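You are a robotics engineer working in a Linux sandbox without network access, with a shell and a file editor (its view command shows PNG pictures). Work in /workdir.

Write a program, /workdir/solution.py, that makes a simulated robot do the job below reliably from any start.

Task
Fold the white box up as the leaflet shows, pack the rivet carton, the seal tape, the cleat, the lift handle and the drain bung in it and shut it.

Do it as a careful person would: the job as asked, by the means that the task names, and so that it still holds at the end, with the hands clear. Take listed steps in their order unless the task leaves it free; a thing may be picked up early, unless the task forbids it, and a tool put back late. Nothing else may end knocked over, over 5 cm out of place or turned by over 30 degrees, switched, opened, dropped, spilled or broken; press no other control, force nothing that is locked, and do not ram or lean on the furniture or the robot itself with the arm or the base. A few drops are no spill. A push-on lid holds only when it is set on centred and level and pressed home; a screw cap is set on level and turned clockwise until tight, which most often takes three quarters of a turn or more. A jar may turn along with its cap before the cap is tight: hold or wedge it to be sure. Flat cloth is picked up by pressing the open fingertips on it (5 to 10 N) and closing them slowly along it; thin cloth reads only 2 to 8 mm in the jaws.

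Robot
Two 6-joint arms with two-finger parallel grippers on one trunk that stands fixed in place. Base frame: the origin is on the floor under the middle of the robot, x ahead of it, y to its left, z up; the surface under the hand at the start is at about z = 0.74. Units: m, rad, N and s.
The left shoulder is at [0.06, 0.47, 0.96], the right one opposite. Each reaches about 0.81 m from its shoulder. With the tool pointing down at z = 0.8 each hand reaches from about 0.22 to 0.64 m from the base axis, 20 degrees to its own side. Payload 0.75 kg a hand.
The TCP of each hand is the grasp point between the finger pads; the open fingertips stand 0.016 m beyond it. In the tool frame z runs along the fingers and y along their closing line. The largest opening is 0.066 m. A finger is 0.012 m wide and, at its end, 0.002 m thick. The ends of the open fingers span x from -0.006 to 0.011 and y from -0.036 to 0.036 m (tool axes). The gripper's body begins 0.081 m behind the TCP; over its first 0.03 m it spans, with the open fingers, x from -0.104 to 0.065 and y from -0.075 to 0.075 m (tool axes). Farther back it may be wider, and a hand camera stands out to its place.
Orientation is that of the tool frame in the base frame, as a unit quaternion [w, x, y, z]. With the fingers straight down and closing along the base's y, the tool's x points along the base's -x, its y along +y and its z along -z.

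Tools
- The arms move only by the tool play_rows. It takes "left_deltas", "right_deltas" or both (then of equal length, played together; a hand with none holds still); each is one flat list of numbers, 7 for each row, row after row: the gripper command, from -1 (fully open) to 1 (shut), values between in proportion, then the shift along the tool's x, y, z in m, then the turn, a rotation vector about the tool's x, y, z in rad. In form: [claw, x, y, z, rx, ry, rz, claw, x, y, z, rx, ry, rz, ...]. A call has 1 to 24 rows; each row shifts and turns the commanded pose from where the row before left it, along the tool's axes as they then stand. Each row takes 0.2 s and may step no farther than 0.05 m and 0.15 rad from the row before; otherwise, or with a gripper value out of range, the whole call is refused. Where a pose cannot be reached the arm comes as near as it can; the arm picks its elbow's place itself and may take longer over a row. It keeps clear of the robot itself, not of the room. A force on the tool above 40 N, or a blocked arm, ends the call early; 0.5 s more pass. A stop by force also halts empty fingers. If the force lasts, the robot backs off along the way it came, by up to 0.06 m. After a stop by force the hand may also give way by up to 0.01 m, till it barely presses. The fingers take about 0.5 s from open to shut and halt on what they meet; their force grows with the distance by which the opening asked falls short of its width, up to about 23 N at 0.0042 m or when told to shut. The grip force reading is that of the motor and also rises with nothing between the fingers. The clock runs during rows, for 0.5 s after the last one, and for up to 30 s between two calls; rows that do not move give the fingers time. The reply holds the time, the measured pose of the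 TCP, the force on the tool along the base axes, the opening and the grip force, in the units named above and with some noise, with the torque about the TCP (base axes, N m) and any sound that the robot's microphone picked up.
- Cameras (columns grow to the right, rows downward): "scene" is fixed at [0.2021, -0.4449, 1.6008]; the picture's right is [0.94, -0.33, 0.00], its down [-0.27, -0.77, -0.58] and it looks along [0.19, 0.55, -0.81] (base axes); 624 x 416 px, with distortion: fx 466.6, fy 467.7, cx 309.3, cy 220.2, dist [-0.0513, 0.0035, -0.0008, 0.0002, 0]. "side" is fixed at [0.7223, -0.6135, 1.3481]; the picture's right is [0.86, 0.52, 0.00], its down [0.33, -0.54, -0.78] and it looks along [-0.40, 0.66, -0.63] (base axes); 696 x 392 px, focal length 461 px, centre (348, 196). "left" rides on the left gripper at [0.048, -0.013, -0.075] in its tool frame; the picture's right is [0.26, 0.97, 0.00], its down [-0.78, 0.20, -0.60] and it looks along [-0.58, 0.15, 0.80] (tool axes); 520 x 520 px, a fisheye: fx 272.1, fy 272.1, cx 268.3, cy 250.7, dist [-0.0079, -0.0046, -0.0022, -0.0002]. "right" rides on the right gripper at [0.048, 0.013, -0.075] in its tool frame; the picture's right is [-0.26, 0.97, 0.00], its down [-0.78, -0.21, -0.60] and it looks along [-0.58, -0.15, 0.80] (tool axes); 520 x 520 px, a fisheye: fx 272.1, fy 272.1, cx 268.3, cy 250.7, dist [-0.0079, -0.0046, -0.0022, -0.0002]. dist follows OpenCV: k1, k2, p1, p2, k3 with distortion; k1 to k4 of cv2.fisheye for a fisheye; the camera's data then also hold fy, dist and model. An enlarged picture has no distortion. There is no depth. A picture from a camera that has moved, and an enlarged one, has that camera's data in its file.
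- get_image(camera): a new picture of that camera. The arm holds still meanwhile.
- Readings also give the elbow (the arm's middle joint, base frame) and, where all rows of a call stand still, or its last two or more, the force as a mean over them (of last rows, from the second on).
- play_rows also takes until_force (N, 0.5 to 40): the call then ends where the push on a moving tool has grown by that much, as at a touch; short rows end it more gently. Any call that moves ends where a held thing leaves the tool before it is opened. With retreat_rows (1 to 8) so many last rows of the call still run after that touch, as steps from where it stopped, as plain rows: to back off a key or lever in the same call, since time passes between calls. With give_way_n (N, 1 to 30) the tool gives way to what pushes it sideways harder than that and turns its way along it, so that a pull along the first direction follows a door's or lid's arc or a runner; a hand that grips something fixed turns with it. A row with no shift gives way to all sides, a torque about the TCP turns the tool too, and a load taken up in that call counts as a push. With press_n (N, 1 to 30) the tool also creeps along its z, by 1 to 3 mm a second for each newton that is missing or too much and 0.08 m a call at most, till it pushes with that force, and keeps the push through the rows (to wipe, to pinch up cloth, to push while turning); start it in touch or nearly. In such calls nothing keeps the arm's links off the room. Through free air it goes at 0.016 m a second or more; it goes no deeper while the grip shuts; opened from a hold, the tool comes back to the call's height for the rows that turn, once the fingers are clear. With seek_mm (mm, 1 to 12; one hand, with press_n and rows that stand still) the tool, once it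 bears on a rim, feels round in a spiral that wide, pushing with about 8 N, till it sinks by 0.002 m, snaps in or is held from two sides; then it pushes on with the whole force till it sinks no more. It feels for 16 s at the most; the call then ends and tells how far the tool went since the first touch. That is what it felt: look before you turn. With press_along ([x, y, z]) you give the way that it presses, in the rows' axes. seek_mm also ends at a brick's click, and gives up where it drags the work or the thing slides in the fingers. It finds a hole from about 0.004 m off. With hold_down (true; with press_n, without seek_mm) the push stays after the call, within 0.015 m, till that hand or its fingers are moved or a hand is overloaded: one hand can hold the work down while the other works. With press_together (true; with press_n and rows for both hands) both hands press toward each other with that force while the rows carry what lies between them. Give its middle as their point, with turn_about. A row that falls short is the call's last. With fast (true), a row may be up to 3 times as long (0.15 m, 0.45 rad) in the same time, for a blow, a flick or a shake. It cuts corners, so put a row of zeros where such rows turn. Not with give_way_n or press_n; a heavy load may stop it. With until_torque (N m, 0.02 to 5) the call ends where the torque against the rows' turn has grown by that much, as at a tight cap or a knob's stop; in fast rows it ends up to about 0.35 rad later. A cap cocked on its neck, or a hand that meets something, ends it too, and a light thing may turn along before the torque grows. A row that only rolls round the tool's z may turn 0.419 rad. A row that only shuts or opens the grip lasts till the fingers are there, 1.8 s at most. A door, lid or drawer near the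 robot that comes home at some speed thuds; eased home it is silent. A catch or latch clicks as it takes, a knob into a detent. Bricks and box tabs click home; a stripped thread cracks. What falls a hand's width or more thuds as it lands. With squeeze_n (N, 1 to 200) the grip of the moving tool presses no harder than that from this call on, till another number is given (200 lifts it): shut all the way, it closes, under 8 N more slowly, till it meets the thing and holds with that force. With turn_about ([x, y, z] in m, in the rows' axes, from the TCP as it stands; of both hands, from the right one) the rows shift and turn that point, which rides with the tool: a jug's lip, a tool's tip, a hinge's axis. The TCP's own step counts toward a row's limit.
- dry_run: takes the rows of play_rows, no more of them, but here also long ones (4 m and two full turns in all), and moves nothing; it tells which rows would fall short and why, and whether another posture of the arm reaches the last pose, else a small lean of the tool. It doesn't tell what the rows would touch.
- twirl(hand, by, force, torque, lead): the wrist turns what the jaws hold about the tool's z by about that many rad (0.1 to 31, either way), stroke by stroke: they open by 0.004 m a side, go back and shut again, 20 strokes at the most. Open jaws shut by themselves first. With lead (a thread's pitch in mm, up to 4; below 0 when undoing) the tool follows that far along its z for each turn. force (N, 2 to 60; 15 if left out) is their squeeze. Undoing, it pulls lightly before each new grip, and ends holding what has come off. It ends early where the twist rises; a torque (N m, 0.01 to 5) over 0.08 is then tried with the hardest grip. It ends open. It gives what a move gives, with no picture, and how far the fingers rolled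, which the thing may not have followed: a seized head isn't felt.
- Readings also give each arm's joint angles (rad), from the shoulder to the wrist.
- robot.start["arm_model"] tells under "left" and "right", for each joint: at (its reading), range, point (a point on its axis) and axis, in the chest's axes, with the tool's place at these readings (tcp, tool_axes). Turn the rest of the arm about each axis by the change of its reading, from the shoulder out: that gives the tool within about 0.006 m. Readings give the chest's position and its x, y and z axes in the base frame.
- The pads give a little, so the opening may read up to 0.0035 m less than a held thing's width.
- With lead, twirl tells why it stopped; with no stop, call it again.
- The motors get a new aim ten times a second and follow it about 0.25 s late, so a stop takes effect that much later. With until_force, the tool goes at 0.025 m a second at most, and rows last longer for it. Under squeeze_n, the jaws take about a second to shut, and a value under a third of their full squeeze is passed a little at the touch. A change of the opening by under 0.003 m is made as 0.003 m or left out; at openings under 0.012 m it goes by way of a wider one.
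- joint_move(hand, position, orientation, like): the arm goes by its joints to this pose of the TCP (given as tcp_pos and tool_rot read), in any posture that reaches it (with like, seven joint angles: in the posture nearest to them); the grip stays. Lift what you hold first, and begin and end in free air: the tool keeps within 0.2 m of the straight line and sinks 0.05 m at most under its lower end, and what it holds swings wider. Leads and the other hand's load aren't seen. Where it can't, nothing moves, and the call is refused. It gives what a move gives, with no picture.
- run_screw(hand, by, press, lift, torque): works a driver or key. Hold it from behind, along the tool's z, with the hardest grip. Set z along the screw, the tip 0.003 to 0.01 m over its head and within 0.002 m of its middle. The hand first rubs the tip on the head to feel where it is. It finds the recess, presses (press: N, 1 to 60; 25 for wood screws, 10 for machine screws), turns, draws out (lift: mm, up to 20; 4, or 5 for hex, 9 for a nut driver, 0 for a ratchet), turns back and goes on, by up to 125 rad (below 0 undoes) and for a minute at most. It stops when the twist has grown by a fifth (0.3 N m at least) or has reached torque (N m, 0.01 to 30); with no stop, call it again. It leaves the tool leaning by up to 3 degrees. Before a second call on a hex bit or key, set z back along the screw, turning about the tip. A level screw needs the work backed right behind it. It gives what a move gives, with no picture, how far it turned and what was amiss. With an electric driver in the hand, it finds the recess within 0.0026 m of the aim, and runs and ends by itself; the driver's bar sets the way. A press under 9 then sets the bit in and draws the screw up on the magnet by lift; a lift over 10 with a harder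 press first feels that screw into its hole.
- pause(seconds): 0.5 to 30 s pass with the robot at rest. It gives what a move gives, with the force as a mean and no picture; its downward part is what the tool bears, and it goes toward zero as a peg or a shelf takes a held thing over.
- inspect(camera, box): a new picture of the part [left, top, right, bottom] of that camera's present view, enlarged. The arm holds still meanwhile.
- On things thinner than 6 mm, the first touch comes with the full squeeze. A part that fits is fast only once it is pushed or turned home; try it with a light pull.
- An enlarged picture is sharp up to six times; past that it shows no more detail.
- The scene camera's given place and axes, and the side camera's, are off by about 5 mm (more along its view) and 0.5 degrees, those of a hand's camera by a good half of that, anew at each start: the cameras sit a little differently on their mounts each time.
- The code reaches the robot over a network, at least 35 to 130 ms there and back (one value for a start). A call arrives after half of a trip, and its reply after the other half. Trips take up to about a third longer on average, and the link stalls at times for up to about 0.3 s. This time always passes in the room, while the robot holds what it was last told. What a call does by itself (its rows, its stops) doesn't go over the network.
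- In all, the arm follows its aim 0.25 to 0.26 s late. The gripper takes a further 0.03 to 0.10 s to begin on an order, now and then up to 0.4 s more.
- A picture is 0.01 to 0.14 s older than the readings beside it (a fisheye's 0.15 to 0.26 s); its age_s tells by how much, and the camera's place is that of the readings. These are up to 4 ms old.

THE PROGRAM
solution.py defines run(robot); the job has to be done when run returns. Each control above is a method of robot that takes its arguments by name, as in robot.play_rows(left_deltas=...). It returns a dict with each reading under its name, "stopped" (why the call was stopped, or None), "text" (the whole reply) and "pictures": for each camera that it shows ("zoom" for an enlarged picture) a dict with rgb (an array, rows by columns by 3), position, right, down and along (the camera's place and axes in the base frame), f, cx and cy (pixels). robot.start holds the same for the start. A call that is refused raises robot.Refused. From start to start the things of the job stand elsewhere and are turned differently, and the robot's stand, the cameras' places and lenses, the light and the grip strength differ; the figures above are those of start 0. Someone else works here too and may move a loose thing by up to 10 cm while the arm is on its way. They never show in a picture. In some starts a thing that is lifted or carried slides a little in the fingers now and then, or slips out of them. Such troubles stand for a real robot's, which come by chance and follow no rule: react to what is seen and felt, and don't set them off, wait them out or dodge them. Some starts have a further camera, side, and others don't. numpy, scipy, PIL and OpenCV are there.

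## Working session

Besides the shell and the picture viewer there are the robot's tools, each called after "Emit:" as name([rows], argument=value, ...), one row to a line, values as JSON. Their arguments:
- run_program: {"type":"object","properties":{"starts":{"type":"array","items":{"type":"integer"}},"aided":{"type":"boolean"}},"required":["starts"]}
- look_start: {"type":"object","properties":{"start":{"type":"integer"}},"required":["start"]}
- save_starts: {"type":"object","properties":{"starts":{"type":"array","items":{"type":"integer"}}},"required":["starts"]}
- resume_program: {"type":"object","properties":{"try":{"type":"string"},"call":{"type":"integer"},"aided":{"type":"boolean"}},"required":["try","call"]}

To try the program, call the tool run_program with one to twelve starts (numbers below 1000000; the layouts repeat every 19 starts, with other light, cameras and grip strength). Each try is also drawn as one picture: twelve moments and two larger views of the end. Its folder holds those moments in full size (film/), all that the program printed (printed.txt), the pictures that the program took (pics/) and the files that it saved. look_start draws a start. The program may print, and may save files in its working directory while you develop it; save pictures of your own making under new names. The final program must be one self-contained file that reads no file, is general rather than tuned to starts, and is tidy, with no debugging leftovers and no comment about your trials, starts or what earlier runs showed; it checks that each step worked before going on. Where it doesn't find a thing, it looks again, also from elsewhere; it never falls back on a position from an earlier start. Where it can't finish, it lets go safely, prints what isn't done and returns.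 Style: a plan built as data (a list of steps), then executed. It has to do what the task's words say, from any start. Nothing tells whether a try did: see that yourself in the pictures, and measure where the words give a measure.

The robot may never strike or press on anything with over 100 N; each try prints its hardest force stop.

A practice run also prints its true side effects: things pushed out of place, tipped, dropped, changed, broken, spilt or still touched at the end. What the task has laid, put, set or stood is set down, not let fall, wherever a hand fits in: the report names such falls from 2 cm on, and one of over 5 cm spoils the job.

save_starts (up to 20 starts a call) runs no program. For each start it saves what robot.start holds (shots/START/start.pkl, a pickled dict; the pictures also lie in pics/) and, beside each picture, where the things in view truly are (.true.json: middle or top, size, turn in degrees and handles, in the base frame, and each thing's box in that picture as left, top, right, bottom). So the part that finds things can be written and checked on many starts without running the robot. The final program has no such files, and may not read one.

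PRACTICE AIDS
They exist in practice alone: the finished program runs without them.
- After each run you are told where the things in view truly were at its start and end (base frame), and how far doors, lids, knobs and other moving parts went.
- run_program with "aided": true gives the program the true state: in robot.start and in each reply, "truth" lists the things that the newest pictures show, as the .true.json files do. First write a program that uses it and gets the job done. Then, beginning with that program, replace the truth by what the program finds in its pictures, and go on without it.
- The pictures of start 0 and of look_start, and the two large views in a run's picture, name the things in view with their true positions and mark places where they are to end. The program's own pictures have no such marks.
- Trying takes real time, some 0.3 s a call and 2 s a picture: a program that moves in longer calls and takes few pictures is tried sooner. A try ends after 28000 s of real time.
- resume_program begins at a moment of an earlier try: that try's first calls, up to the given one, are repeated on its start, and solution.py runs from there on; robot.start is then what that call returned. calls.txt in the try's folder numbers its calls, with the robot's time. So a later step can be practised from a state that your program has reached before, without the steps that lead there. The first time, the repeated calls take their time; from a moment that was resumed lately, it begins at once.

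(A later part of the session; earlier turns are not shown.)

```bash
cd /workdir && cat > /tmp/e.py <<'E'
exec(open('/workdir/dev/ed.py').read())
put('job','''
    def let_go(self, hand, gap, back=0.04):
        rig = self.rig
        here = rig.here(hand).but(gap=gap)
        rig.move(rest=1, **{hand: [here] * 3 + [rig.past_deck(hand, backed(here, k * back)) for k in (0.5, 1)]})
''')
ed('job','''        path = self.rig.roomiest({"left": [side_grip(box, s, tilt) for box in way]} for tilt in (0, 20) for s in sides)["left"]
''','''        paths = ([side_grip(box, s, tilt) for box in way] for tilt in (0, 20) for s in sides)
        path = self.rig.roomiest({"left": [backed(p[0], 0.05)] + p + [backed(p[-1], 0.05)]} for p in paths)["left"][1:-1]
''')
ed('rig','''    def way(self, hand, a, b):''','''    def past_deck(self, hand, goal):
        """The goal, moved ahead as far as it takes to clear the robot's deck."""
        return goal.but([max(-self.rooms(**{hand: goal})[hand + " deck"], 0), 0, 0])

    def way(self, hand, a, b):''',
'a, b = (g.but(UP * max(height - g.p[2], 0)) for g in (start, goal))','a, b = (self.past_deck(hand, g.but(UP * max(height - g.p[2], 0))) for g in (start, goal))')
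E
python3 /tmp/e.py; bash dev/f.sh rig Goal roomiest | head -40; sed -n '1,75p' dev/job.py; grep -n "^DECK" dev/*.py
```

```text
class Goal:
    """Where the fingertips are to be, how far open, and with what force they push on the work."""

    def __init__(self, p, r, gap=None, push=(0, 0, 0)):
        self.p, self.r, self.gap, self.push = np.array(p, float), np.array(r), gap, np.array(push, float)

    def but(self, by=(0, 0, 0), **new):
        return Goal(**{"p": self.p + by, "r": self.r, "gap": self.gap, "push": self.push, **new})

    def towards(self, other, s):
        return Goal(self.p + s * (other.p - self.p), self.r @ rotm(s * rotv(self.r.T @ other.r)),
                    self.gap + s * (other.gap - self.gap), self.push + s * (other.push - self.push))
    def roomiest(self, options, enough=0.005):
        """The first of the options (paths by hand) that has room enough, else the one with most."""
        best = (-1, None)
        for paths in options:
            best = max(best, (self.room(**paths), paths), key=first)
            if best[0] > enough:
                break
        return best[1]


# ---------------------------------------------------------------- the job
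PARK = {"left": Goal([0.26, 0.42, 1.05], DOWN, OPEN), "right": Goal([0.27, -0.40, 1.03], DOWN, OPEN)}
# Where the hands look from: place, lean, its heading, the camera's side. First round the blank, then over the table.
ROUND_BLANK = {
    "left": [((0, 0.10, 0.20), 0, 0, 180), ((0, 0.12, 0.15), 30, -60, 110), ((0.04, 0.04, 0.14), 30, 20, 120),
             ((0, 0, 0.14), 10, -45, 60), ((-0.05, 0.04, 0.14), 30, -140, 100), ((0, -0.02, 0.18), 10, 120, 220)],
    "right": [((0, -0.24, 0.20), 5, 90, 230), ((0, -0.16, 0.14), 35, 70, 270), ((0.05, -0.20, 0.13), 35, 10, 240),
              ((0, -0.12, 0.13), 50, 70, 150), ((-0.05, -0.18, 0.13), 35, 140, 300), ((0, -0.24, 0.12), 10, 60, 280)]}
OVER_TABLE = {
    "left": [((0.46, 0.08, 0.17), 10, -45, 140)],
    "right": [((0.47, -0.08, 0.17), 15, 45, 100), ((0.55, -0.20, 0.17), 10, 30, 190), ((0.35, -0.22, 0.17), 0, 0, 180)]}


class Job:
    def __init__(self, robot):
        self.rig, self.box, self.taken_at = Rig(robot), None, {}
        self.things = {entry[0]: Thing(*entry) for entry in THINGS}

    # ------------------------------------------------------------ looking
    def tour(self, hand, stations, origin=(0, 0)):
        views = []
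        for place, tilt, heading, side in stations:
            goal = Goal(np.add([*origin, TABLE], place), aim(lean(tilt, heading), x=level(side)), OPEN)
            self.rig.move(speed=0.2, rest=2, **{hand: self.rig.way(hand, self.rig.goal[hand], goal)})
            views.append(self.rig.look(hand))
            self.rig.learn_trim(hand)
        return views

    def survey(self):
        """Find the blank, calibrate arms and cameras on it, and find what else is on the table."""
        rig = self.rig
        rig.move(speed=0.2, **PARK)
        fixed, own = [rig.look(name) for name in rig.lenses if name not in HANDS], []
        rough = find_blank(fixed + [View(rig.robot.start["pictures"]["left"], "left")], [0.4, 0.1], 0.3,
                           np.radians(np.arange(-180, 180, 5)))[1]
        for h, farthest in zip(HANDS, (0.25, 0.16)):
            origin = np.clip(rough.t[:2, 3], (0.34, 0.05), (0.40, farthest))
            views = self.tour(h, ROUND_BLANK[h], origin) + self.tour(h, OVER_TABLE[h])
            rig.cal.mount[h] = find_mount(views, rig.cal.mount[h])
            rig.move(speed=0.2, **{h: PARK[h]})
            own += views
        box, used = rig.cal.add(fixed + own, rough)
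        require(min(map(used.count, HANDS)) >= 3, "the blank was not seen well")
        for view in own:
            rig.place(view)
        self.box, overhead = box, Overhead(own)
        self.note_things(overhead)
        rig.ground.survey(overhead, box, self.loose_things())

    def loose_things(self, but=None):
        return [t for t in self.things.values() if t.t is not None and t is not but]

    def note_things(self, overhead):
        for thing in self.things.values():
            score, t = thing.find(overhead, (0.48, -0.12), 0.3)
            thing.t = t if score > SEEN else None
            note_thing(thing, score, t)

    def pictures(self, hands, margin):
        balls = box_balls(self.box)[:, :3]
        middle = (balls.min(0) + balls.max(0)) / 2
        radius = np.linalg.norm(balls - middle, axis=1).max() + margin
        return [self.rig.look(name) if name in HANDS else self.rig.look(name, middle, radius)
                for name in self.rig.lenses if name in hands or name not in HANDS]

    def watch(self, *hands, shift=0.012, loose=None):
        """Fit the box to new pictures from the fixed cameras and these hands."""
        box, views = self.box.copy(), self.pictures(hands, shift)
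        matched, sought = locate(box, views, shift, loose or {})
        compare(box, views, matched, sought, loose)
        require(matched.sum() > max(60, 0.3 * sought.sum()), "the box is not seen where it should be")
        self.box = box

dev/body.py:4:DECK_FRONT, DECK_BOTTOM, DECK_TOP = 0.18, 0.77, 0.833
```

```bash
cd /workdir && python3 dev/dry.py 3 14 | tail -3 | cut -c1-200; python3 dev/mk.py all
```

```text
3 1:-25>5@295,173,17 2:-37>2@445,220,-19 5:-3>6@445,239,-29 7:-19>5@415,201,-13 8:-116>5@375,107,9 13:-5>6@385,107,2 16:-44>3@330,67,5 [-7 left deck ready_tray>make_room>drag>let_go] r> r r r r r cpu 
14 1:-9>5@375,241,-25 2:-33>3@395,220,5 6:-4>6@375,220,-2 8:-99>5@320,114,4 10:-24>6@345,114,-5 16:-6>0@355,100,-17 16:1>3@355,100,-17 l> l 18:1>6@330,107,-19 r 19:0>6@335,133,-17 r> l r> l r 22:-2>6@
```

Emit:
run_program(starts=[209,213,214,216,218,220,221,226,227], aided=true)

```text
start 209: the program ran to its end; ended at 388 s after 228 calls; force stops 0; side effects: none; picture: runs/088_start209/film.png
truly, at the start (base frame, m): white box middle [0.323, 0.141, 0.741], turned -16.0 degrees; rivet carton middle [0.587, -0.137, 0.75], turned -1.0 degrees; white box inside top [0.323, 0.143, 0.743], turned -16.0 degrees; seal tape middle [0.674, -0.138, 0.749], turned 147.0 degrees; cleat middle [0.443, -0.148, 0.749], turned -155.0 degrees; lift handle middle [0.492, -0.263, 0.75], turned 152.0 degrees; drain bung middle [0.324, -0.156, 0.75], turned 24.0 degrees; white box front wall middle [0.294, 0.044, 0.741], turned to -0.0 degrees (shut 90.0, open 0.0); white box wall top middle [0.287, 0.017, 0.741], turned to -0.0 degrees (shut 90.0, open 0.0); white box right side middle [0.444, 0.106, 0.741], turned to 0.0 degrees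 (shut 90.0, open 0.0); white box right front ear middle [0.415, 0.008, 0.741], turned to -0.0 degrees (shut 90.0, open 0.0); white box inner wall middle [0.279, -0.009, 0.741], turned to -0.0 degrees (shut 90.0, open 0.0); white box back wall middle [0.351, 0.238, 0.741], turned to -0.0 degrees (shut 90.0, open 0.0); lamp rocker middle [0.37, -0.33, 0.759], turned -87.0 degrees; white box left side middle [0.202, 0.177, 0.741], turned to 0.0 degrees (shut 90.0, open 0.0); white box right back ear middle [0.472, 0.203, 0.741], turned to 0.0 degrees (shut 90.0, open 0.0)
truly, at the end (base frame, m): white box middle [0.291, 0.222, 0.742], turned 1.0 degrees; rivet carton middle [0.587, -0.137, 0.75], turned -1.0 degrees; white box inside top [0.291, 0.224, 0.743], turned 1.0 degrees; seal tape middle [0.674, -0.138, 0.749], turned 147.0 degrees; cleat middle [0.443, -0.148, 0.749], turned -155.0 degrees; lift handle middle [0.492, -0.263, 0.75], turned 152.0 degrees; drain bung middle [0.324, -0.156, 0.75], turned 24.0 degrees; white box right side middle [0.417, 0.224, 0.742], turned to 0.0 degrees (shut 90.0, open 0.0); white box right front ear middle [0.418, 0.122, 0.742], turned to 0.1 degrees (shut 90.0, open 0.0); white box right back ear middle [0.415, 0.325, 0.742], turned to 0.0 degrees (shut 90.0, open 0.0); white box front wall middle [0.292, 0.121, 0.742], turned to -0.0 degrees (shut 90.0, open 0.0); white box wall top middle [0.293, 0.093, 0.742], turned to -0.3 degrees (shut 90.0, open 0.0); white box back wall middle [0.289, 0.324, 0.741], turned to 0.0 degrees (shut 90.0, open 0.0); white box inner wall middle [0.293, 0.066, 0.742], turned to 0.4 degrees (shut 90.0, open 0.0); white box right lid wing middle [0.403, 0.424, 0.742], turned to 0.1 degrees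 (shut 90.0, open 0.0); white box lid middle [0.288, 0.42, 0.741], turned to 0.0 degrees (shut 90.0, open 0.0)
truly, parts that move: white box front wall turns from 90 (shut) to 0 (open) degrees: -0 at the start, -0.1 to -0 on the way, -0 at the end; white box wall top turns from 90 (shut) to 0 (open) degrees: -0 at the start, -0.5 to -0 on the way, -0.3 at the end; white box right side turns from 90 (shut) to 0 (open) degrees: 0 at the start, 0 to 0 on the way, 0 at the end; white box right front ear turns from 90 (shut) to 0 (open) degrees: -0 at the start, -0 to 0.3 on the way, 0.1 at the end; white box inner wall turns from 90 (shut) to 0 (open) degrees: -0 at the start, -0 to 0.6 on the way, 0.4 at the end; white box back wall turns from 90 (shut) to 0 (open) degrees: -0 at the start, -0 to -0 on the way, 0 at the end; white box left side turns from 90 (shut) to 0 (open) degrees: 0 at the start, 0 to 0 on the way, 0 at the end; white box right back ear turns from 90 (shut) to 0 (open) degrees: 0 at the start, 0 to 0 on the way, 0 at the end

start 213: the program ran to its end; ended at 1072 s after 585 calls; force stops 0; side effects: none; picture: runs/088_start213/film.png
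truly, at the start (base frame, m): white box middle [0.484, 0.214, 0.741], turned 4.0 degrees; rivet carton middle [0.32, -0.048, 0.75], turned 129.0 degrees; white box inside top [0.484, 0.215, 0.743], turned 4.0 degrees; seal tape middle [0.55, -0.033, 0.749], turned 18.0 degrees; cleat middle [0.442, -0.042, 0.749], turned 28.0 degrees; lift handle middle [0.537, -0.129, 0.75], turned 99.0 degrees; drain bung middle [0.435, -0.125, 0.75], turned -22.0 degrees; white box left side middle [0.358, 0.205, 0.741], turned to 0.0 degrees (shut 90.0, open 0.0); white box left front ear middle [0.365, 0.103, 0.741], turned to -0.0 degrees (shut 90.0, open 0.0); white box left back ear middle [0.352, 0.306, 0.741], turned to 0.0 degrees (shut 90.0, open 0.0); white box front wall middle [0.491, 0.112, 0.741], turned to -0.0 degrees (shut 90.0, open 0.0); white box wall top middle [0.493, 0.085, 0.741], turned to -0.0 degrees (shut 90.0, open 0.0); white box back wall middle [0.478, 0.315, 0.741], turned to -0.0 degrees (shut 90.0, open 0.0); lamp rocker middle [0.37, -0.23, 0.759], turned -87.0 degrees; white box inner wall middle [0.495, 0.057, 0.741], turned to -0.0 degrees (shut 90.0, open 0.0); lamp rocker middle [0.37, -0.286, 0.759], turned -94.0 degrees
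truly, at the end (base frame, m): white box middle [0.373, 0.115, 0.741], turned 0.0 degrees; rivet carton middle [0.403, 0.118, 0.753], turned 90.0 degrees; white box inside top [0.373, 0.117, 0.743], turned 0.0 degrees; seal tape middle [0.351, 0.091, 0.752], turned 137.0 degrees; cleat middle [0.31, 0.118, 0.752], turned 91.0 degrees; lift handle middle [0.441, 0.116, 0.753], turned 90.0 degrees; drain bung middle [0.355, 0.148, 0.753], turned 91.0 degrees; horn rocker middle [0.37, -0.398, 0.759], turned -92.0 degrees; lamp rocker middle [0.37, -0.342, 0.759], turned -88.0 degrees; lamp rocker middle [0.37, -0.286, 0.759], turned -94.0 degrees; main switch grip middle [0.455, -0.388, 0.756], turned -96.0 degrees; lamp rocker middle [0.37, -0.23, 0.759], turned -87.0 degrees; power outlet barrel middle [0.455, -0.32, 0.76], turned -90.0 degrees; voltmeter middle [0.455, -0.245, 0.754], turned -86.0 degrees; white box left back ear middle [0.3, 0.189, 0.766], turned to 89.4 degrees (shut 90.0, open 0.0); cube relay middle [0.53, -0.321, 0.758], turned -93.0 degrees
truly, parts that move: white box left side turns from 90 (shut) to 0 (open) degrees: 0 at the start, 0 to 150.1 on the way, 89.8 at the end; white box left front ear turns from 90 (shut) to 0 (open) degrees: -0 at the start, -33.7 to 152.9 on the way, 89.6 at the end; white box left back ear turns from 90 (shut) to 0 (open) degrees: 0 at the start, -34.1 to 154.9 on the way, 89.4 at the end; white box front wall turns from 90 (shut) to 0 (open) degrees: -0 at the start, -3.1 to 90.5 on the way, 89.4 at the end; white box wall top turns from 90 (shut) to 0 (open) degrees: -0 at the start, -0.1 to 97.3 on the way, 90.1 at the end; white box back wall turns from 90 (shut) to 0 (open) degrees: -0 at the start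, -1 to 90.5 on the way, 87.5 at the end; white box inner wall turns from 90 (shut) to 0 (open) degrees: -0 at the start, -0 to 110.2 on the way, 89.1 at the end; white box left lid wing turns from 90 (shut) to 0 (open) degrees: 0 at the start, 0 to 164.2 on the way, 93.7 at the end

start 214: the program ran to its end; ended at 801 s after 456 calls; force stops 0; side effects: kit box roll is still touched; picture: runs/088_start214/film.png
truly, at the start (base frame, m): white box middle [0.388, 0.143, 0.741], turned -21.0 degrees; rivet carton middle [0.361, -0.146, 0.75], turned 108.0 degrees; white box inside top [0.388, 0.144, 0.743], turned -21.0 degrees; seal tape middle [0.649, -0.194, 0.749], turned -98.0 degrees; cleat middle [0.511, -0.297, 0.749], turned 33.0 degrees; lift handle middle [0.499, -0.056, 0.75], turned 178.0 degrees; drain bung middle [0.539, -0.183, 0.75], turned 31.0 degrees; white box front wall middle [0.352, 0.048, 0.741], turned to -0.0 degrees (shut 90.0, open 0.0); white box left side middle [0.27, 0.187, 0.741], turned to 0.0 degrees (shut 90.0, open 0.0); white box wall top middle [0.342, 0.022, 0.741], turned to -0.0 degrees (shut 90.0, open 0.0); white box left front ear middle [0.234, 0.091, 0.741], turned to -0.0 degrees (shut 90.0, open 0.0); white box inner wall middle [0.333, -0.004, 0.741], turned to -0.0 degrees (shut 90.0, open 0.0); white box back wall middle [0.423, 0.237, 0.741], turned to -0.0 degrees (shut 90.0, open 0.0); white box left back ear middle [0.305, 0.281, 0.741], turned to 0.0 degrees (shut 90.0, open 0.0); white box right side middle [0.506, 0.098, 0.741], turned to 0.0 degrees (shut 90.0, open 0.0); white box right front ear middle [0.47, 0.002, 0.741], turned to -0.0 degrees (shut 90.0, open 0.0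)
truly, at the end (base frame, m): white box middle [0.395, 0.095, 0.743], turned 8.0 degrees; rivet carton middle [0.361, -0.146, 0.75], turned 108.0 degrees; white box inside top [0.395, 0.097, 0.744], turned 8.0 degrees; seal tape middle [0.649, -0.194, 0.749], turned -98.0 degrees; cleat middle [0.511, -0.297, 0.749], turned 33.0 degrees; lift handle middle [0.499, -0.056, 0.75], turned 178.0 degrees; drain bung middle [0.539, -0.183, 0.75], turned 31.0 degrees; white box wall top middle [0.406, 0.021, 0.792], turned to 71.0 degrees (shut 90.0, open 0.0); white box inner wall middle [0.405, 0.027, 0.769], turned to 104.4 degrees (shut 90.0, open 0.0); white box front wall middle [0.406, 0.019, 0.766], turned to 89.4 degrees (shut 90.0, open 0.0); white box left front ear middle [0.334, 0.012, 0.767], turned to 89.6 degrees (shut 90.0, open 0.0); white box right front ear middle [0.477, 0.033, 0.766], turned to 89.6 degrees (shut 90.0, open 0.0); white box left side middle [0.294, 0.08, 0.768], turned to 89.0 degrees (shut 90.0, open 0.0); white box right side middle [0.495, 0.11, 0.768], turned to 89.9 degrees (shut 90.0, open 0.0); white box left back ear middle [0.31, 0.158, 0.769], turned to 85.9 degrees (shut 90.0, open 0.0); white box right back ear middle [0.457, 0.181, 0.769], turned to 84.6 degrees (shut 90.0, open 0.0)
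truly, parts that move: white box front wall turns from 90 (shut) to 0 (open) degrees: -0 at the start, -1.5 to 90.5 on the way, 89.4 at the end; white box left side turns from 90 (shut) to 0 (open) degrees: 0 at the start, 0 to 148.7 on the way, 89 at the end; white box wall top turns from 90 (shut) to 0 (open) degrees: -0 at the start, -0.3 to 97.3 on the way, 71 at the end; white box left front ear turns from 90 (shut) to 0 (open) degrees: -0 at the start, -28.6 to 153.9 on the way, 89.6 at the end; white box inner wall turns from 90 (shut) to 0 (open) degrees: -0 at the start, -0 to 109.6 on the way, 104.4 at the end; white box back wall turns from 90 (shut) to 0 (open) degrees: -0 at the start, -1.2 to 4.6 on the way, -0.5 at the end; white box left back ear turns from 90 (shut) to 0 (open) degrees: 0 at the start, -28.9 to 154.8 on the way, 85.9 at the end; white box right side turns from 90 (shut) to 0 (open) degrees: 0 at the start, 0 to 154.5 on the way, 89.9 at the end

start 216: the program ran to its end; ended at 725 s after 413 calls; force stops 0; side effects: kit box roll is still touched; picture: runs/088_start216/film.png
truly, at the start (base frame, m): white box middle [0.354, 0.163, 0.741], turned 20.0 degrees; rivet carton middle [0.525, -0.121, 0.75], turned 4.0 degrees; white box inside top [0.353, 0.165, 0.743], turned 20.0 degrees; seal tape middle [0.54, -0.244, 0.749], turned -53.0 degrees; cleat middle [0.602, -0.03, 0.749], turned 145.0 degrees; lift handle middle [0.435, -0.082, 0.75], turned -31.0 degrees; drain bung middle [0.323, -0.115, 0.75], turned 19.0 degrees; white box back wall middle [0.32, 0.259, 0.741], turned to -0.0 degrees (shut 90.0, open 0.0); white box left side middle [0.235, 0.121, 0.741], turned to 0.0 degrees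 (shut 90.0, open 0.0); white box front wall middle [0.388, 0.068, 0.741], turned to -0.0 degrees (shut 90.0, open 0.0); white box left back ear middle [0.201, 0.216, 0.741], turned to 0.0 degrees (shut 90.0, open 0.0); white box wall top middle [0.397, 0.042, 0.741], turned to -0.0 degrees (shut 90.0, open 0.0); white box left front ear middle [0.269, 0.025, 0.741], turned to -0.0 degrees (shut 90.0, open 0.0); white box inner wall middle [0.406, 0.016, 0.741], turned to -0.0 degrees (shut 90.0, open 0.0); white box right side middle [0.472, 0.206, 0.741], turned to 0.0 degrees (shut 90.0, open 0.0); white box right back ear middle [0.438, 0.301, 0.741], turned to 0.0 degrees (shut 90.0, open 0.0)
truly, at the end (base frame, m): white box middle [0.419, 0.066, 0.742], turned -9.0 degrees; rivet carton middle [0.525, -0.121, 0.75], turned 4.0 degrees; white box inside top [0.419, 0.068, 0.743], turned -9.0 degrees; seal tape middle [0.54, -0.244, 0.749], turned -53.0 degrees; cleat middle [0.602, -0.03, 0.749], turned 145.0 degrees; lift handle middle [0.435, -0.082, 0.75], turned -31.0 degrees; drain bung middle [0.323, -0.115, 0.75], turned 19.0 degrees; white box wall top middle [0.407, -0.007, 0.792], turned to 71.1 degrees (shut 90.0, open 0.0); white box inner wall middle [0.408, -0.002, 0.769], turned to 104.5 degrees (shut 90.0, open 0.0); white box front wall middle [0.407, -0.01, 0.766], turned to 89.4 degrees (shut 90.0, open 0.0); white box right front ear middle [0.479, -0.018, 0.766], turned to 89.6 degrees (shut 90.0, open 0.0); white box left front ear middle [0.336, 0.005, 0.766], turned to 89.6 degrees (shut 90.0, open 0.0); white box right side middle [0.519, 0.05, 0.766], turned to 89.7 degrees (shut 90.0, open 0.0); white box left side middle [0.319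, 0.082, 0.766], turned to 89.5 degrees (shut 90.0, open 0.0); white box right back ear middle [0.504, 0.129, 0.766], turned to 84.7 degrees (shut 90.0, open 0.0); white box left back ear middle [0.358, 0.152, 0.766], turned to 86.3 degrees (shut 90.0, open 0.0)
truly, parts that move: white box back wall turns from 90 (shut) to 0 (open) degrees: -0 at the start, -1.1 to 4.5 on the way, -0.2 at the end; white box left side turns from 90 (shut) to 0 (open) degrees: 0 at the start, 0 to 150.2 on the way, 89.5 at the end; white box front wall turns from 90 (shut) to 0 (open) degrees: -0 at the start, -3.4 to 90.5 on the way, 89.4 at the end; white box left back ear turns from 90 (shut) to 0 (open) degrees: 0 at the start, -34.6 to 155.1 on the way, 86.3 at the end; white box wall top turns from 90 (shut) to 0 (open) degrees: -0 at the start, -0.1 to 97.4 on the way, 71.1 at the end; white box left front ear turns from 90 (shut) to 0 (open) degrees: -0 at the start, -34.2 to 151.4 on the way, 89.6 at the end; white box inner wall turns from 90 (shut) to 0 (open) degrees: -0 at the start, -0 to 110.1 on the way, 104.5 at the end; white box right side turns from 90 (shut) to 0 (open) degrees: 0 at the start, 0 to 150.4 on the way, 89.7 at the end

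start 218: the program ran to its end; ended at 1291 s after 740 calls; force stops 0; side effects: none; picture: runs/088_start218/film.png
truly, at the start (base frame, m): white box middle [0.275, 0.279, 0.741], turned -27.0 degrees; rivet carton middle [0.364, -0.12, 0.75], turned 20.0 degrees; white box inside top [0.276, 0.28, 0.743], turned -27.0 degrees; seal tape middle [0.525, -0.033, 0.749], turned 166.0 degrees; cleat middle [0.623, 0.073, 0.749], turned -3.0 degrees; lift handle middle [0.476, 0.068, 0.75], turned 15.0 degrees; drain bung middle [0.353, 0.027, 0.75], turned 4.0 degrees; lamp rocker middle [0.32, -0.18, 0.759], turned -87.0 degrees; voltmeter middle [0.405, -0.195, 0.754], turned -86.0 degrees; white box right side middle [0.388, 0.222, 0.741], turned to 0.0 degrees (shut 90.0, open 0.0); lamp rocker middle [0.32, -0.236, 0.759], turned -94.0 degrees; white box right front ear middle [0.342, 0.13, 0.741], turned to -0.0 degrees (shut 90.0, open 0.0); cube relay middle [0.48, -0.205, 0.758], turned -85.0 degrees; white box right back ear middle [0.433, 0.312, 0.741], turned to 0.0 degrees (shut 90.0, open 0.0); white box front wall middle [0.23, 0.188, 0.741], turned to -0.0 degrees (shut 90.0, open 0.0); white box back wall middle [0.321, 0.369, 0.741], turned to -0.0 degrees (shut 90.0, open 0.0)
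truly, at the end (base frame, m): white box middle [0.333, 0.207, 0.741], turned 11.0 degrees; rivet carton middle [0.359, 0.216, 0.753], turned -77.0 degrees; white box inside top [0.332, 0.209, 0.743], turned 11.0 degrees; seal tape middle [0.314, 0.178, 0.752], turned -108.0 degrees; cleat middle [0.269, 0.195, 0.752], turned 102.0 degrees; lift handle middle [0.4, 0.218, 0.753], turned -79.0 degrees; drain bung middle [0.304, 0.236, 0.753], turned 103.0 degrees; horn rocker middle [0.32, -0.348, 0.759], turned -92.0 degrees; lamp rocker middle [0.32, -0.292, 0.759], turned -88.0 degrees; main switch grip middle [0.405, -0.338, 0.756], turned -96.0 degrees; lamp rocker middle [0.32, -0.236, 0.759], turned -94.0 degrees; power outlet barrel middle [0.405, -0.27, 0.76], turned -90.0 degrees; white box back wall middle [0.318, 0.284, 0.766], turned to 87.5 degrees (shut 90.0, open 0.0); white box left back ear middle [0.246, 0.266, 0.766], turned to 89.4 degrees (shut 90.0, open 0.0); white box right back ear middle [0.392, 0.293, 0.766], turned to 89.4 degrees (shut 90.0, open 0.0); white box lid middle [0.331, 0.214, 0.79], turned to 93.2 degrees (shut 90.0, open 0.0)
truly, parts that move: white box right side turns from 90 (shut) to 0 (open) degrees: 0 at the start, 0 to 147.7 on the way, 90 at the end; white box right front ear turns from 90 (shut) to 0 (open) degrees: -0 at the start, -26.5 to 152.8 on the way, 89.6 at the end; white box right back ear turns from 90 (shut) to 0 (open) degrees: 0 at the start, -26.8 to 152.3 on the way, 89.4 at the end; white box front wall turns from 90 (shut) to 0 (open) degrees: -0 at the start, -1.6 to 90.6 on the way, 89.4 at the end; white box back wall turns from 90 (shut) to 0 (open) degrees: -0 at the start, -1 to 90.5 on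 the way, 87.5 at the end; white box left back ear turns from 90 (shut) to 0 (open) degrees: 0 at the start, -37.4 to 155 on the way, 89.4 at the end; white box left lid wing turns from 90 (shut) to 0 (open) degrees: 0 at the start, 0 to 163.9 on the way, 92.8 at the end; white box lid turns from 90 (shut) to 0 (open) degrees: 0 at the start, -8.4 to 93.2 on the way, 93.2 at the end

start 220: the program ran to its end; ended at 1029 s after 563 calls; force stops 0; side effects: none; picture: runs/088_start220/film.png
truly, at the start (base frame, m): white box middle [0.436, 0.242, 0.741], turned 36.0 degrees; rivet carton middle [0.559, 0.044, 0.75], turned -89.0 degrees; white box inside top [0.435, 0.244, 0.743], turned 36.0 degrees; seal tape middle [0.622, -0.07, 0.749], turned -14.0 degrees; cleat middle [0.489, -0.026, 0.749], turned 74.0 degrees; lift handle middle [0.269, 0.052, 0.75], turned -88.0 degrees; drain bung middle [0.295, -0.041, 0.75], turned -7.0 degrees; white box back wall middle [0.376, 0.324, 0.741], turned to -0.0 degrees (shut 90.0, open 0.0); white box left back ear middle [0.275, 0.249, 0.741], turned to 0.0 degrees (shut 90.0, open 0.0); white box left side middle [0.334, 0.168, 0.741], turned to 0.0 degrees (shut 90.0, open 0.0); white box lid middle [0.319, 0.401, 0.741], turned to 0.0 degrees (shut 90.0, open 0.0); white box right back ear middle [0.478, 0.398, 0.741], turned to 0.0 degrees (shut 90.0, open 0.0); white box left lid wing middle [0.224, 0.335, 0.741], turned to 0.0 degrees (shut 90.0, open 0.0); white box front wall middle [0.496, 0.161, 0.741], turned to -0.0 degrees (shut 90.0, open 0.0); white box right side middle [0.538, 0.317, 0.741], turned to 0.0 degrees (shut 90.0, open 0.0); lamp rocker middle [0.37, -0.23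, 0.759], turned -87.0 degrees
truly, at the end (base frame, m): white box middle [0.383, 0.222, 0.741], turned 0.0 degrees; rivet carton middle [0.411, 0.216, 0.753], turned 90.0 degrees; white box inside top [0.383, 0.224, 0.743], turned 0.0 degrees; seal tape middle [0.361, 0.2, 0.752], turned -103.0 degrees; lift handle middle [0.45, 0.222, 0.753], turned 90.0 degrees; drain bung middle [0.359, 0.255, 0.753], turned 90.0 degrees; horn rocker middle [0.37, -0.398, 0.759], turned -92.0 degrees; lamp rocker middle [0.37, -0.342, 0.759], turned -88.0 degrees; lamp rocker middle [0.37, -0.286, 0.759], turned -94.0 degrees; white box left back ear middle [0.309, 0.296, 0.766], turned to 89.4 degrees (shut 90.0, open 0.0); main switch grip middle [0.455, -0.388, 0.756], turned -96.0 degrees; lamp rocker middle [0.37, -0.23, 0.759], turned -87.0 degrees; white box back wall middle [0.383, 0.3, 0.766], turned to 87.6 degrees (shut 90.0, open 0.0); power outlet barrel middle [0.455, -0.32, 0.76], turned -90.0 degrees; white box left lid wing middle [0.287, 0.227, 0.769], turned to 93.8 degrees (shut 90.0, open 0.0); white box lid middle [0.383, 0.229, 0.788], turned to 94.8 degrees (shut 90.0, open 0.0)
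truly, parts that move: white box back wall turns from 90 (shut) to 0 (open) degrees: -0 at the start, -1 to 90.5 on the way, 87.6 at the end; white box left back ear turns from 90 (shut) to 0 (open) degrees: 0 at the start, -26.2 to 153.9 on the way, 89.4 at the end; white box left side turns from 90 (shut) to 0 (open) degrees: 0 at the start, 0 to 147.5 on the way, 89.7 at the end; white box lid turns from 90 (shut) to 0 (open) degrees: 0 at the start, -7.8 to 94.8 on the way, 94.8 at the end; white box right back ear turns from 90 (shut) to 0 (open) degrees: 0 at the start, -18.9 to 152.4 on the way, 90 at the end; white box left lid wing turns from 90 (shut) to 0 (open) degrees: 0 at the start, 0 to 166.2 on the way, 93.8 at the end; white box front wall turns from 90 (shut) to 0 (open) degrees: -0 at the start, -1.9 to 91.2 on the way, 89.4 at the end; white box right side turns from 90 (shut) to 0 (open) degrees: 0 at the start, 0 to 144.7 on the way, 89.5 at the end

start 221: the program ran to its end; ended at 703 s after 419 calls; force stops 0; side effects: kit box roll is still touched; kit box does not stay where it was left; picture: runs/088_start221/film.png
truly, at the start (base frame, m): white box middle [0.414, 0.213, 0.741], turned 1.0 degrees; rivet carton middle [0.304, -0.219, 0.75], turned -29.0 degrees; white box inside top [0.414, 0.214, 0.743], turned 1.0 degrees; seal tape middle [0.539, -0.081, 0.749], turned -146.0 degrees; cleat middle [0.554, -0.271, 0.749], turned 38.0 degrees; lift handle middle [0.353, -0.049, 0.75], turned 119.0 degrees; drain bung middle [0.443, -0.11, 0.75], turned -19.0 degrees; lamp rocker middle [0.37, -0.33, 0.759], turned -87.0 degrees; voltmeter middle [0.455, -0.345, 0.754], turned -86.0 degrees; lamp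 rocker middle [0.37, -0.386, 0.759], turned -94.0 degrees; white box left front ear middle [0.29, 0.108, 0.741], turned to -0.0 degrees (shut 90.0, open 0.0); cube relay middle [0.53, -0.355, 0.758], turned -85.0 degrees; white box left side middle [0.288, 0.21, 0.741], turned to 0.0 degrees (shut 90.0, open 0.0); white box inner wall middle [0.418, 0.056, 0.741], turned to -0.0 degrees (shut 90.0, open 0.0); power outlet barrel middle [0.455, -0.42, 0.76], turned -90.0 degrees; white box front wall middle [0.416, 0.111, 0.741], turned to -0.0 degrees (shut 90.0, open 0.0)
truly, at the end (base frame, m): white box middle [0.383, 0.12, 0.746], turned 14.0 degrees; rivet carton middle [0.304, -0.219, 0.75], turned -29.0 degrees; white box inside top [0.382, 0.121, 0.748], turned 14.0 degrees; seal tape middle [0.539, -0.081, 0.749], turned -146.0 degrees; cleat middle [0.554, -0.271, 0.749], turned 38.0 degrees; lift handle middle [0.353, -0.049, 0.75], turned 119.0 degrees; drain bung middle [0.443, -0.11, 0.75], turned -19.0 degrees; white box wall top middle [0.401, 0.045, 0.792], turned to 71.0 degrees (shut 90.0, open 0.0); white box inner wall middle [0.399, 0.052, 0.769], turned to 104.7 degrees (shut 90.0, open 0.0); white box front wall middle [0.401, 0.044, 0.766], turned to 89.4 degrees (shut 90.0, open 0.0); white box right front ear middle [0.471, 0.065, 0.766], turned to 89.6 degrees (shut 90.0, open 0.0); white box left front ear middle [0.33, 0.03, 0.767], turned to 89.6 degrees (shut 90.0, open 0.0); white box right side middle [0.482, 0.143, 0.771], turned to 89.3 degrees (shut 90.0, open 0.0); white box left side middle [0.284, 0.094, 0.771], turned to 88.8 degrees (shut 90.0, open 0.0); white box right back ear middle [0.437, 0.209, 0.776], turned to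 85.3 degrees (shut 90.0, open 0.0); white box left back ear middle [0.293, 0.173, 0.776], turned to 85.4 degrees (shut 90.0, open 0.0)
truly, parts that move: white box left front ear turns from 90 (shut) to 0 (open) degrees: -0 at the start, -28.1 to 152.1 on the way, 89.6 at the end; white box left side turns from 90 (shut) to 0 (open) degrees: 0 at the start, 0 to 148.6 on the way, 88.8 at the end; white box inner wall turns from 90 (shut) to 0 (open) degrees: -0 at the start, -0 to 109.9 on the way, 104.7 at the end; white box front wall turns from 90 (shut) to 0 (open) degrees: -0 at the start, -2.4 to 90.9 on the way, 89.4 at the end; white box left lid wing turns from 90 (shut) to 0 (open) degrees: 0 at the start, 0 to 0.1 on the way, 0.1 at the end; white box left back ear turns from 90 (shut) to 0 (open) degrees: 0 at the start, -28.3 to 154.3 on the way, 85.4 at the end; white box back wall turns from 90 (shut) to 0 (open) degrees: -0 at the start, -1.1 to 4.3 on the way, -0.9 at the end; white box lid turns from 90 (shut) to 0 (open) degrees: 0 at the start, 0 to 0.1 on the way, 0.1 at the end

start 226: the program ran to its end; ended at 959 s after 517 calls; force stops 0; side effects: none; picture: runs/088_start226/film.png
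truly, at the start (base frame, m): white box middle [0.331, 0.182, 0.741], turned 34.0 degrees; rivet carton middle [0.511, -0.04, 0.75], turned 90.0 degrees; white box inside top [0.33, 0.183, 0.743], turned 34.0 degrees; seal tape middle [0.504, -0.235, 0.749], turned 27.0 degrees; cleat middle [0.569, -0.125, 0.749], turned 178.0 degrees; lift handle middle [0.417, -0.062, 0.75], turned 60.0 degrees; drain bung middle [0.411, -0.205, 0.75], turned -23.0 degrees; white box front wall middle [0.387, 0.098, 0.741], turned to -0.0 degrees (shut 90.0, open 0.0); white box wall top middle [0.403, 0.074, 0.741], turned to -0.0 degrees (shut 90.0, open 0.0); lamp rocker middle [0.32, -0.33, 0.759], turned -87.0 degrees; white box left front ear middle [0.283, 0.026, 0.741], turned to -0.0 degrees (shut 90.0, open 0.0); white box inner wall middle [0.418, 0.052, 0.741], turned to -0.0 degrees (shut 90.0, open 0.0); voltmeter middle [0.405, -0.345, 0.754], turned -86.0 degrees; white box left side middle [0.226, 0.111, 0.741], turned to 0.0 degrees (shut 90.0, open 0.0); cube relay middle [0.48, -0.355, 0.758], turned -85.0 degrees; white box right front ear middle [0.493, 0.167, 0.741], turned to -0.0 degrees (shut 90.0, open 0.0)
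truly, at the end (base frame, m): white box middle [0.349, 0.099, 0.741], turned -10.0 degrees; rivet carton middle [0.376, 0.091, 0.753], turned 80.0 degrees; white box inside top [0.35, 0.101, 0.743], turned -10.0 degrees; seal tape middle [0.326, 0.079, 0.752], turned 101.0 degrees; lift handle middle [0.412, 0.086, 0.753], turned -99.0 degrees; drain bung middle [0.331, 0.132, 0.753], turned 80.0 degrees; lamp rocker middle [0.32, -0.386, 0.759], turned -94.0 degrees; lamp rocker middle [0.32, -0.442, 0.759], turned -88.0 degrees; lamp rocker middle [0.32, -0.33, 0.759], turned -87.0 degrees; horn rocker middle [0.32, -0.498, 0.759], turned -92.0 degrees; power outlet barrel middle [0.405, -0.42, 0.76], turned -90.0 degrees; voltmeter middle [0.405, -0.345, 0.754], turned -86.0 degrees; main switch grip middle [0.405, -0.488, 0.756], turned -96.0 degrees; cube relay middle [0.48, -0.421, 0.758], turned -93.0 degrees; cube relay middle [0.48, -0.355, 0.758], turned -85.0 degrees; white box left back ear middle [0.29, 0.185, 0.766], turned to 89.4 degrees (shut 90.0, open 0.0)
truly, parts that move: white box front wall turns from 90 (shut) to 0 (open) degrees: -0 at the start, -1.9 to 90.5 on the way, 89.4 at the end; white box wall top turns from 90 (shut) to 0 (open) degrees: -0 at the start, -0.1 to 97.4 on the way, 90.5 at the end; white box left front ear turns from 90 (shut) to 0 (open) degrees: -0 at the start, -43.1 to 151.9 on the way, 89.6 at the end; white box inner wall turns from 90 (shut) to 0 (open) degrees: -0 at the start, -0 to 110.4 on the way, 88.7 at the end; white box left side turns from 90 (shut) to 0 (open) degrees: 0 at the start, 0 to 152.7 on the way, 89.7 at the end; white box right front ear turns from 90 (shut) to 0 (open) degrees: -0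 at the start, -48.4 to 153.6 on the way, 89.6 at the end; white box right lid wing turns from 90 (shut) to 0 (open) degrees: 0 at the start, -0.6 to 166.1 on the way, 95 at the end; white box lid turns from 90 (shut) to 0 (open) degrees: -0 at the start, -8.4 to 93.7 on the way, 93.7 at the end

start 227: the program ran to its end; ended at 1037 s after 595 calls; force stops 0; side effects: none; picture: runs/088_start227/film.png
truly, at the start (base frame, m): white box middle [0.362, 0.187, 0.741], turned 16.0 degrees; rivet carton middle [0.283, -0.16, 0.75], turned -20.0 degrees; white box inside top [0.362, 0.188, 0.743], turned 16.0 degrees; seal tape middle [0.555, -0.169, 0.749], turned 166.0 degrees; cleat middle [0.403, -0.036, 0.749], turned -156.0 degrees; lift handle middle [0.431, -0.117, 0.75], turned -31.0 degrees; drain bung middle [0.292, -0.063, 0.75], turned 0.0 degrees; white box front wall middle [0.391, 0.089, 0.741], turned to -0.0 degrees (shut 90.0, open 0.0); white box wall top middle [0.399, 0.063, 0.741], turned to -0.0 degrees (shut 90.0, open 0.0); white box left front ear middle [0.27, 0.053, 0.741], turned to -0.0 degrees (shut 90.0, open 0.0); white box inner wall middle [0.407, 0.036, 0.741], turned to -0.0 degrees (shut 90.0, open 0.0); white box left side middle [0.241, 0.151, 0.741], turned to 0.0 degrees (shut 90.0, open 0.0); white box right front ear middle [0.512, 0.124, 0.741], turned to -0.0 degrees (shut 90.0, open 0.0); white box back wall middle [0.334, 0.284, 0.741], turned to -0.0 degrees (shut 90.0, open 0.0); white box right side middle [0.484, 0.222, 0.741], turned to 0.0 degrees (shut 90.0, open 0.0); white box left back ear middle [0.213, 0.248, 0.741], turned to 0.0 degrees (shut 90.0, open 0.0)
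truly, at the end (base frame, m): white box middle [0.353, 0.137, 0.741], turned -7.0 degrees; rivet carton middle [0.381, 0.134, 0.753], turned -96.0 degrees; white box inside top [0.353, 0.139, 0.743], turned -7.0 degrees; seal tape middle [0.329, 0.119, 0.752], turned -90.0 degrees; drain bung middle [0.338, 0.172, 0.753], turned 85.0 degrees; lamp rocker middle [0.37, -0.386, 0.759], turned -94.0 degrees; lamp rocker middle [0.37, -0.442, 0.759], turned -88.0 degrees; lamp rocker middle [0.37, -0.33, 0.759], turned -87.0 degrees; horn rocker middle [0.37, -0.498, 0.759], turned -92.0 degrees; power outlet barrel middle [0.455, -0.42, 0.76], turned -90.0 degrees; voltmeter middle [0.455, -0.345, 0.754], turned -86.0 degrees; main switch grip middle [0.455, -0.488, 0.756], turned -96.0 degrees; white box left back ear middle [0.288, 0.219, 0.766], turned to 89.4 degrees (shut 90.0, open 0.0); cube relay middle [0.53, -0.421, 0.758], turned -93.0 degrees; cube relay middle [0.53, -0.355, 0.758], turned -85.0 degrees; white box back wall middle [0.362, 0.214, 0.766], turned to 87.5 degrees (shut 90.0, open 0.0)
truly, parts that move: white box front wall turns from 90 (shut) to 0 (open) degrees: -0 at the start, -2.8 to 90.5 on the way, 89.4 at the end; white box wall top turns from 90 (shut) to 0 (open) degrees: -0 at the start, -0.3 to 97.3 on the way, 88.1 at the end; white box left front ear turns from 90 (shut) to 0 (open) degrees: -0 at the start, -37.3 to 153.3 on the way, 89.6 at the end; white box inner wall turns from 90 (shut) to 0 (open) degrees: -0 at the start, -0 to 111.5 on the way, 91.1 at the end; white box left side turns from 90 (shut) to 0 (open) degrees: 0 at the start, 0 to 151.1 on the way, 89.2 at the end; white box right front ear turns from 90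 (shut) to 0 (open) degrees: -0 at the start, -38.9 to 153.5 on the way, 89.6 at the end; white box back wall turns from 90 (shut) to 0 (open) degrees: -0 at the start, -1 to 90.5 on the way, 87.5 at the end; white box right side turns from 90 (shut) to 0 (open) degrees: 0 at the start, 0 to 151.6 on the way, 89.9 at the end
```

```bash
cd /workdir; bash dev/t.sh 088
```

```text
# 088_start209 40 find the blank and the things t=77.3
TROUBLE 74 fold the far side up - the side did not come off the table ['fold_side', 'start_side']
TROUBLE 105 fold the far side up - the side did not come off the table ['fold_side', 'start_side']
TROUBLE 136 fold the far side up - the side did not come off the table ['fold_side', 'start_side']
TROUBLE 181 fold the far side up - the side did not come off the table ['fold_side', 'start_side']
TROUBLE 227 fold the far side up - the side did not come off the table ['fold_side', 'start_side']
# 088_start213 585 take the hands away t=1072.4
?? call 121 (-7, 'the other arm', 7) fold_side>raise_side
?? call 127 (-7, 'the other arm', 1) fold_side>raise_side
TROUBLE 352 fold the near wing - the fingers met something ['fold_wing', 'hold_tray', 'take']
# 088_start214 314 roll the inner wall over t=594.2
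TROUBLE 81 fold the far side up - the side did not come off the table ['fold_side', 'start_side']
# 088_start216 274 roll the inner wall over t=514.8
# 088_start218 740 take the hands away t=1291.2
TROUBLE 346 fold the far wing - the box is not seen where it should be ['fold_wing', 'watch']
!! call 421 ["left hand out of reach, approached as far as the arm can: row 4 (row 4: the arm would meet the robot's body; short by 0.009 m 
TROUBLE 421 fold the near wing - a hand could not reach ['fold_wing', 'take']
!! call 423 ["left hand out of reach, approached as far as the arm can: row 1 (row 1: the arm would meet the robot's body; short by 0.003 m 
!! call 448 ["left hand out of reach, approached as far as the arm can: row 4 (row 4: the arm would meet the robot's body; short by 0.006 m 
TROUBLE 448 fold the near wing - a hand could not reach ['fold_wing', 'take']
!! call 450 ["left hand out of reach, approached as far as the arm can: row 1 (row 1: the arm would meet the robot's body; short by 0.004 m 
TROUBLE 516 crease the near wing - the wing does not stay square ['crease_wing']
?? call 611 (-12, 'left deck', 0) pack>make_room>drag>take
TROUBLE 610 pack the cleat - no room (left deck) ['pack', 'make_room', 'drag', 'take']
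?? call 625 (-10, 'left deck', 0) pack>make_room>drag>take
# 088_start220 563 take the hands away t=1029.3
# 088_start221 280 roll the inner wall over t=508.0
# 088_start226 517 take the hands away t=958.6
!! call 431 ['stopped in row 4 (right hand): the held thing left the tool; the commanded pose is now the measured one'] stopped in row 4 (ri
# 088_start227 595 take the hands away t=1036.5
TROUBLE 71 fold the far side up - the side did not come off the table ['fold_side', 'start_side']
TROUBLE 393 crease the near wing - the wing does not stay square ['crease_wing']
```

```bash
cd /workdir && W=170 bash dev/p.sh 088_start216 250 | head -24; W=170 bash dev/p.sh 088_start216 400 | tail -8;  W=150 bash dev/p.sh 088_start209 40 | head -44; bash dev/f.sh job fold_side start_side wedge_side
```

```text
seen 251 533/750 off[-1 -1]-0
256 rolled | r [-1. -61.9 18.4] e[-1. 8. 6.2] F[1.5 2.5 3.3] g36.5
pic 257 off[0 -2]-0 ffe=90 front=88 inner=46 near=90 nfe=90 top=92
262 tilted | r [-1.4 -73.7 14.5] e[1.6 -0.1 1.6] F[2.8 10.4 -0.5] g32.3
pic 263 off[-1 -8]-0 inner=61 top=97
264 shut | r [-1.6 -72.5 19.5] e[1.4 1.1 6.6] F[1.6 3.7 2.8] g10.7
pic 265 off[-1 0]-0 tilt 1 inner=110 top=70
seen 274 548/746 front~91 off[-2 -2]-1 front=90 inner=108(99) nfe=90(85) top=70(81)
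== 274 roll the inner wall over
279 ridge | l [0. -71.5 54.4] e[0. -1.5 1.1] F[0.8 -0.7 16.6] g39.2
pic 280 off[-2 -2]-1 tilt 1
284 ridge | l [-54.8 -67. 54.1] e[0.2 3. 0.7] F[-1.8 0.3 19.5] g39.2
pic 285 off[-2 -1]-1 tilt 2
289 ridge | l [49.5 -66.9 53.4] e[-0.5 3.1 -0.7] F[0.6 -1.6 17.8] g39.2
pic 290 off[-3 -1]-1 tilt 1
294 ridge | l [-3. -68.9 54.4] e[-3. 1.1 1. ] F[-4.9 3.6 25.1] g39.4
pic 295 off[-3 0]-1
TROUBLE 295 press the tabs home - the tabs did not click ['lock_front']
pic 296 off[-3 0]-1
seen 306 827/1507 front~91 top~-5 inner~97 off[-1 -2]-1 front=90 inner=108(97) nfe=90(85) top=70(-5)
309 ridge | l [-1.9 -68.1 54.3] e[-1.9 1.9 0.9] F[-3.4 3.2 14.4] g39.4
pic 310 off[-1 -2]-1
312 ridge | l [-57.1 -66.7 54.1] e[-2.1 3.3 0.7] F[-3.8 5.4 19.2] g39.4
pic 313 off[-2 -1]-1 tilt 1
pic 403 off[-2 -1]-0 tilt 1
407 ridge | l [46. -63.2 51.2] e[-4. 6.8 -3.7] F[-5.2 4.8 14.4] g39.4
pic 408 off[-2 0]-0
411 ridge | l [0.3 -67.8 54. ] e[0.3 2.2 0.6] F[-4.7 3.8 31.2] g39.0
pic 412 off[-2 0]-0
TROUBLE 412 press the tabs home - the tabs did not click ['lock_front']
pic 413 off[-2 0]-0
== 413 end
thing 40 rivet carton 0.79 off[-2 -1]-1 tilt 0
thing 40 seal tape 0.69 off[-3 0]86 tilt 0
thing 40 cleat 0.81 off[-3 -1]0 tilt 0
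thing 40 lift handle 0.86 off[-1 -1]0 tilt 0
thing 40 drain bung 0.90 off[-2 0]0 tilt 11
== 40 find the blank and the things
place -22 > 5 [295. 173. 5.] ['7 left joints@0', '7 right joints@0']
seen 53 994/1154 off[1 0]0
seen 59 747/859 off[0 0]0
67 roll | l [106.9 -133.6 13.8] e[-10.2 -3.1 -2.9] F[-2. 4.7 27. ] g25.5
pic 68 off[-3 6]0
seen 74 948/1112 far~-0 off[1 -1]-0 far=0
TROUBLE 74 fold the far side up - the side did not come off the table ['fold_side', 'start_side']
pic 75 off[1 -1]-0
seen 85 1425/1584 far~-1 ffe~1 fbe~0 off[-1 -1]-0 fbe=0 ffe=0
seen 90 757/869 off[-1 -1]-0 near=0(-4)
98 roll | l [111.7 -134.4 13.7] e[-5.4 -3.9 -2.9] F[1.6 0.3 23.7] g25.2
pic 99 off[-1 3]1
seen 105 952/1090 far~-0 off[1 0]0 far=0
TROUBLE 105 fold the far side up - the side did not come off the table ['fold_side', 'start_side']
pic 106 off[1 0]0
seen 116 1407/1551 far~-1 ffe~1 fbe~0 off[-1 0]0 fbe=0 ffe=0
seen 121 734/844 off[-1 0]0 near=0(-6)
129 roll | l [108.1 -135. 13.6] e[-9.1 -4.5 -3. ] F[-1.3 3.8 27.4] g25.2
pic 130 off[-4 6]0
seen 136 885/1041 far~-0 off[1 -1]0 far=0
TROUBLE 136 fold the far side up - the side did not come off the table ['fold_side', 'start_side']
pic 137 off[1 -1]0
seen 147 1363/1499 far~-1 ffe~1 fbe~0 off[-1 -1]-0 fbe=0 ffe=0
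place 1 > 6 [295. 206. 2.] ['12 left joints@0', '6 right joints@0']
seen 160 1005/1158 off[0 0]-0
seen 166 698/810 off[-1 0]-0 near=0(-7)
174 roll | l [107. -139.4 12.7] e[-10.1 -8.9 -3.9] F[0.1 1. 27.3] g24.9
pic 175 off[-4 2]-0
seen 181 850/990 far~-0 off[1 -1]0 far=0
TROUBLE 181 fold the far side up - the side did not come off the table ['fold_side', 'start_side']
pic 182 off[1 -1]0
seen 192 1300/1439 far~-1 ffe~1 fbe~0 off[-1 0]0 fbe=0 ffe=0
place -1 > 6 [295. 213. 2.] ['14 left joints@0', '7 right joints@0']
seen 206 993/1149 off[1 0]-0
seen 212 685/801 off[0 0]-0 near=0(-6)
220 roll | l [110.1 -132.6 13.7] e[-7.1 -2.1 -2.9] F[-2.8 4.8 28. ] g25.2
pic 221 off[-2 7]1
seen 227 857/999 far~-0 off[1 -1]0 far=0
    def fold_side(self, s):
        if self.box[SIDES[s]] < 3:
            self.start_side(s)
        if self.box[SIDES[s]] < 14:
            self.wedge_side(s)
        if self.box[SIDES[s]] < 82:
            self.raise_side(s)
    def start_side(self, s):
        """Pinch the side's front ear by its edges and roll it up, so that the side stays off the table."""
        rig, name = self.rig, SIDES[s]
        self.make_room(lambda box: [{"left": [ear_pinch(box, s, 106, -143, 50, 0)] + ear_roll(box, s, (25, 48))},
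                                    side_hands(box, s)], rising=name)
        self.park("right")
        self.go("left", ear_pinch(self.box, s, 106, -143, 50, 0), 0.014)
        self.watch("left")
        box = self.box
        rig.move(speed=0.03, left=[ear_pinch(box, s, u, -143, 50, 0) for u in (106, 100.8)])
        rig.settle("left", 0.001, (1, 0, 1))
        for force in (0, 5):
            rig.move(speed=0.03, left=ear_pinch(box, s, 101.3, -129.5, 50, force))
        rig.move(speed=0.06, rest=3, left=[ear_pinch(box, s, 104).but(gap=0.028)] * 2 + ear_roll(box, s, [5], 8)
                 + ear_roll(box, s, (12, 24, 36, 48), 17))
        show("roll", "left"), peek(r=0, cams=["left"])
        rig.move(speed=0.06, rest=1, left=ear_roll(box, s, [38], 10) + ear_roll(box, s, [28])
                 + [ear_roll(box, s, [22])[0].but(gap=0.048)])
        self.box[name] = 20
        self.go("left", side_push(self.box, s, 20, 20), 0.05)
        self.watch("left", shift=0.045, loose={name: (0, 40)})
        require(self.box[name] > 1, "the side did not come off the table")
    def wedge_side(self, s):
        """Bend the side up far enough for an upright finger to push it."""
        rig, name, start = self.rig, SIDES[s], self.box[SIDES[s]]
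        self.make_room(lambda box: [{"left": [side_wedge(box, s, start, 8), side_wedge(box, s, 50)], "right": front_pins(box)[0]}])
        box = self.box
        self.press(left=side_wedge(box, s, start, 8, 0, -2), right=front_pins(box)[0])
        rig.move(speed=0.03, rest=3, left=[side_wedge(box, s, start, 0, 9, -2)]
                 + [side_wedge(box, s, a, 0, 10, 4) for a in np.linspace(start, 52, 5)])
        show("wedge"), peek(r=0, cams=["left"])
        rig.move(left=[side_wedge(box, s, 25), side_wedge(box, s, 25, 25)])
        self.box[name] = 22
        self.lift("left")
        self.watch("left", shift=0.025, loose={name: (0, 40)})
        require(self.box[name] > 12, "the side did not bend up")
```

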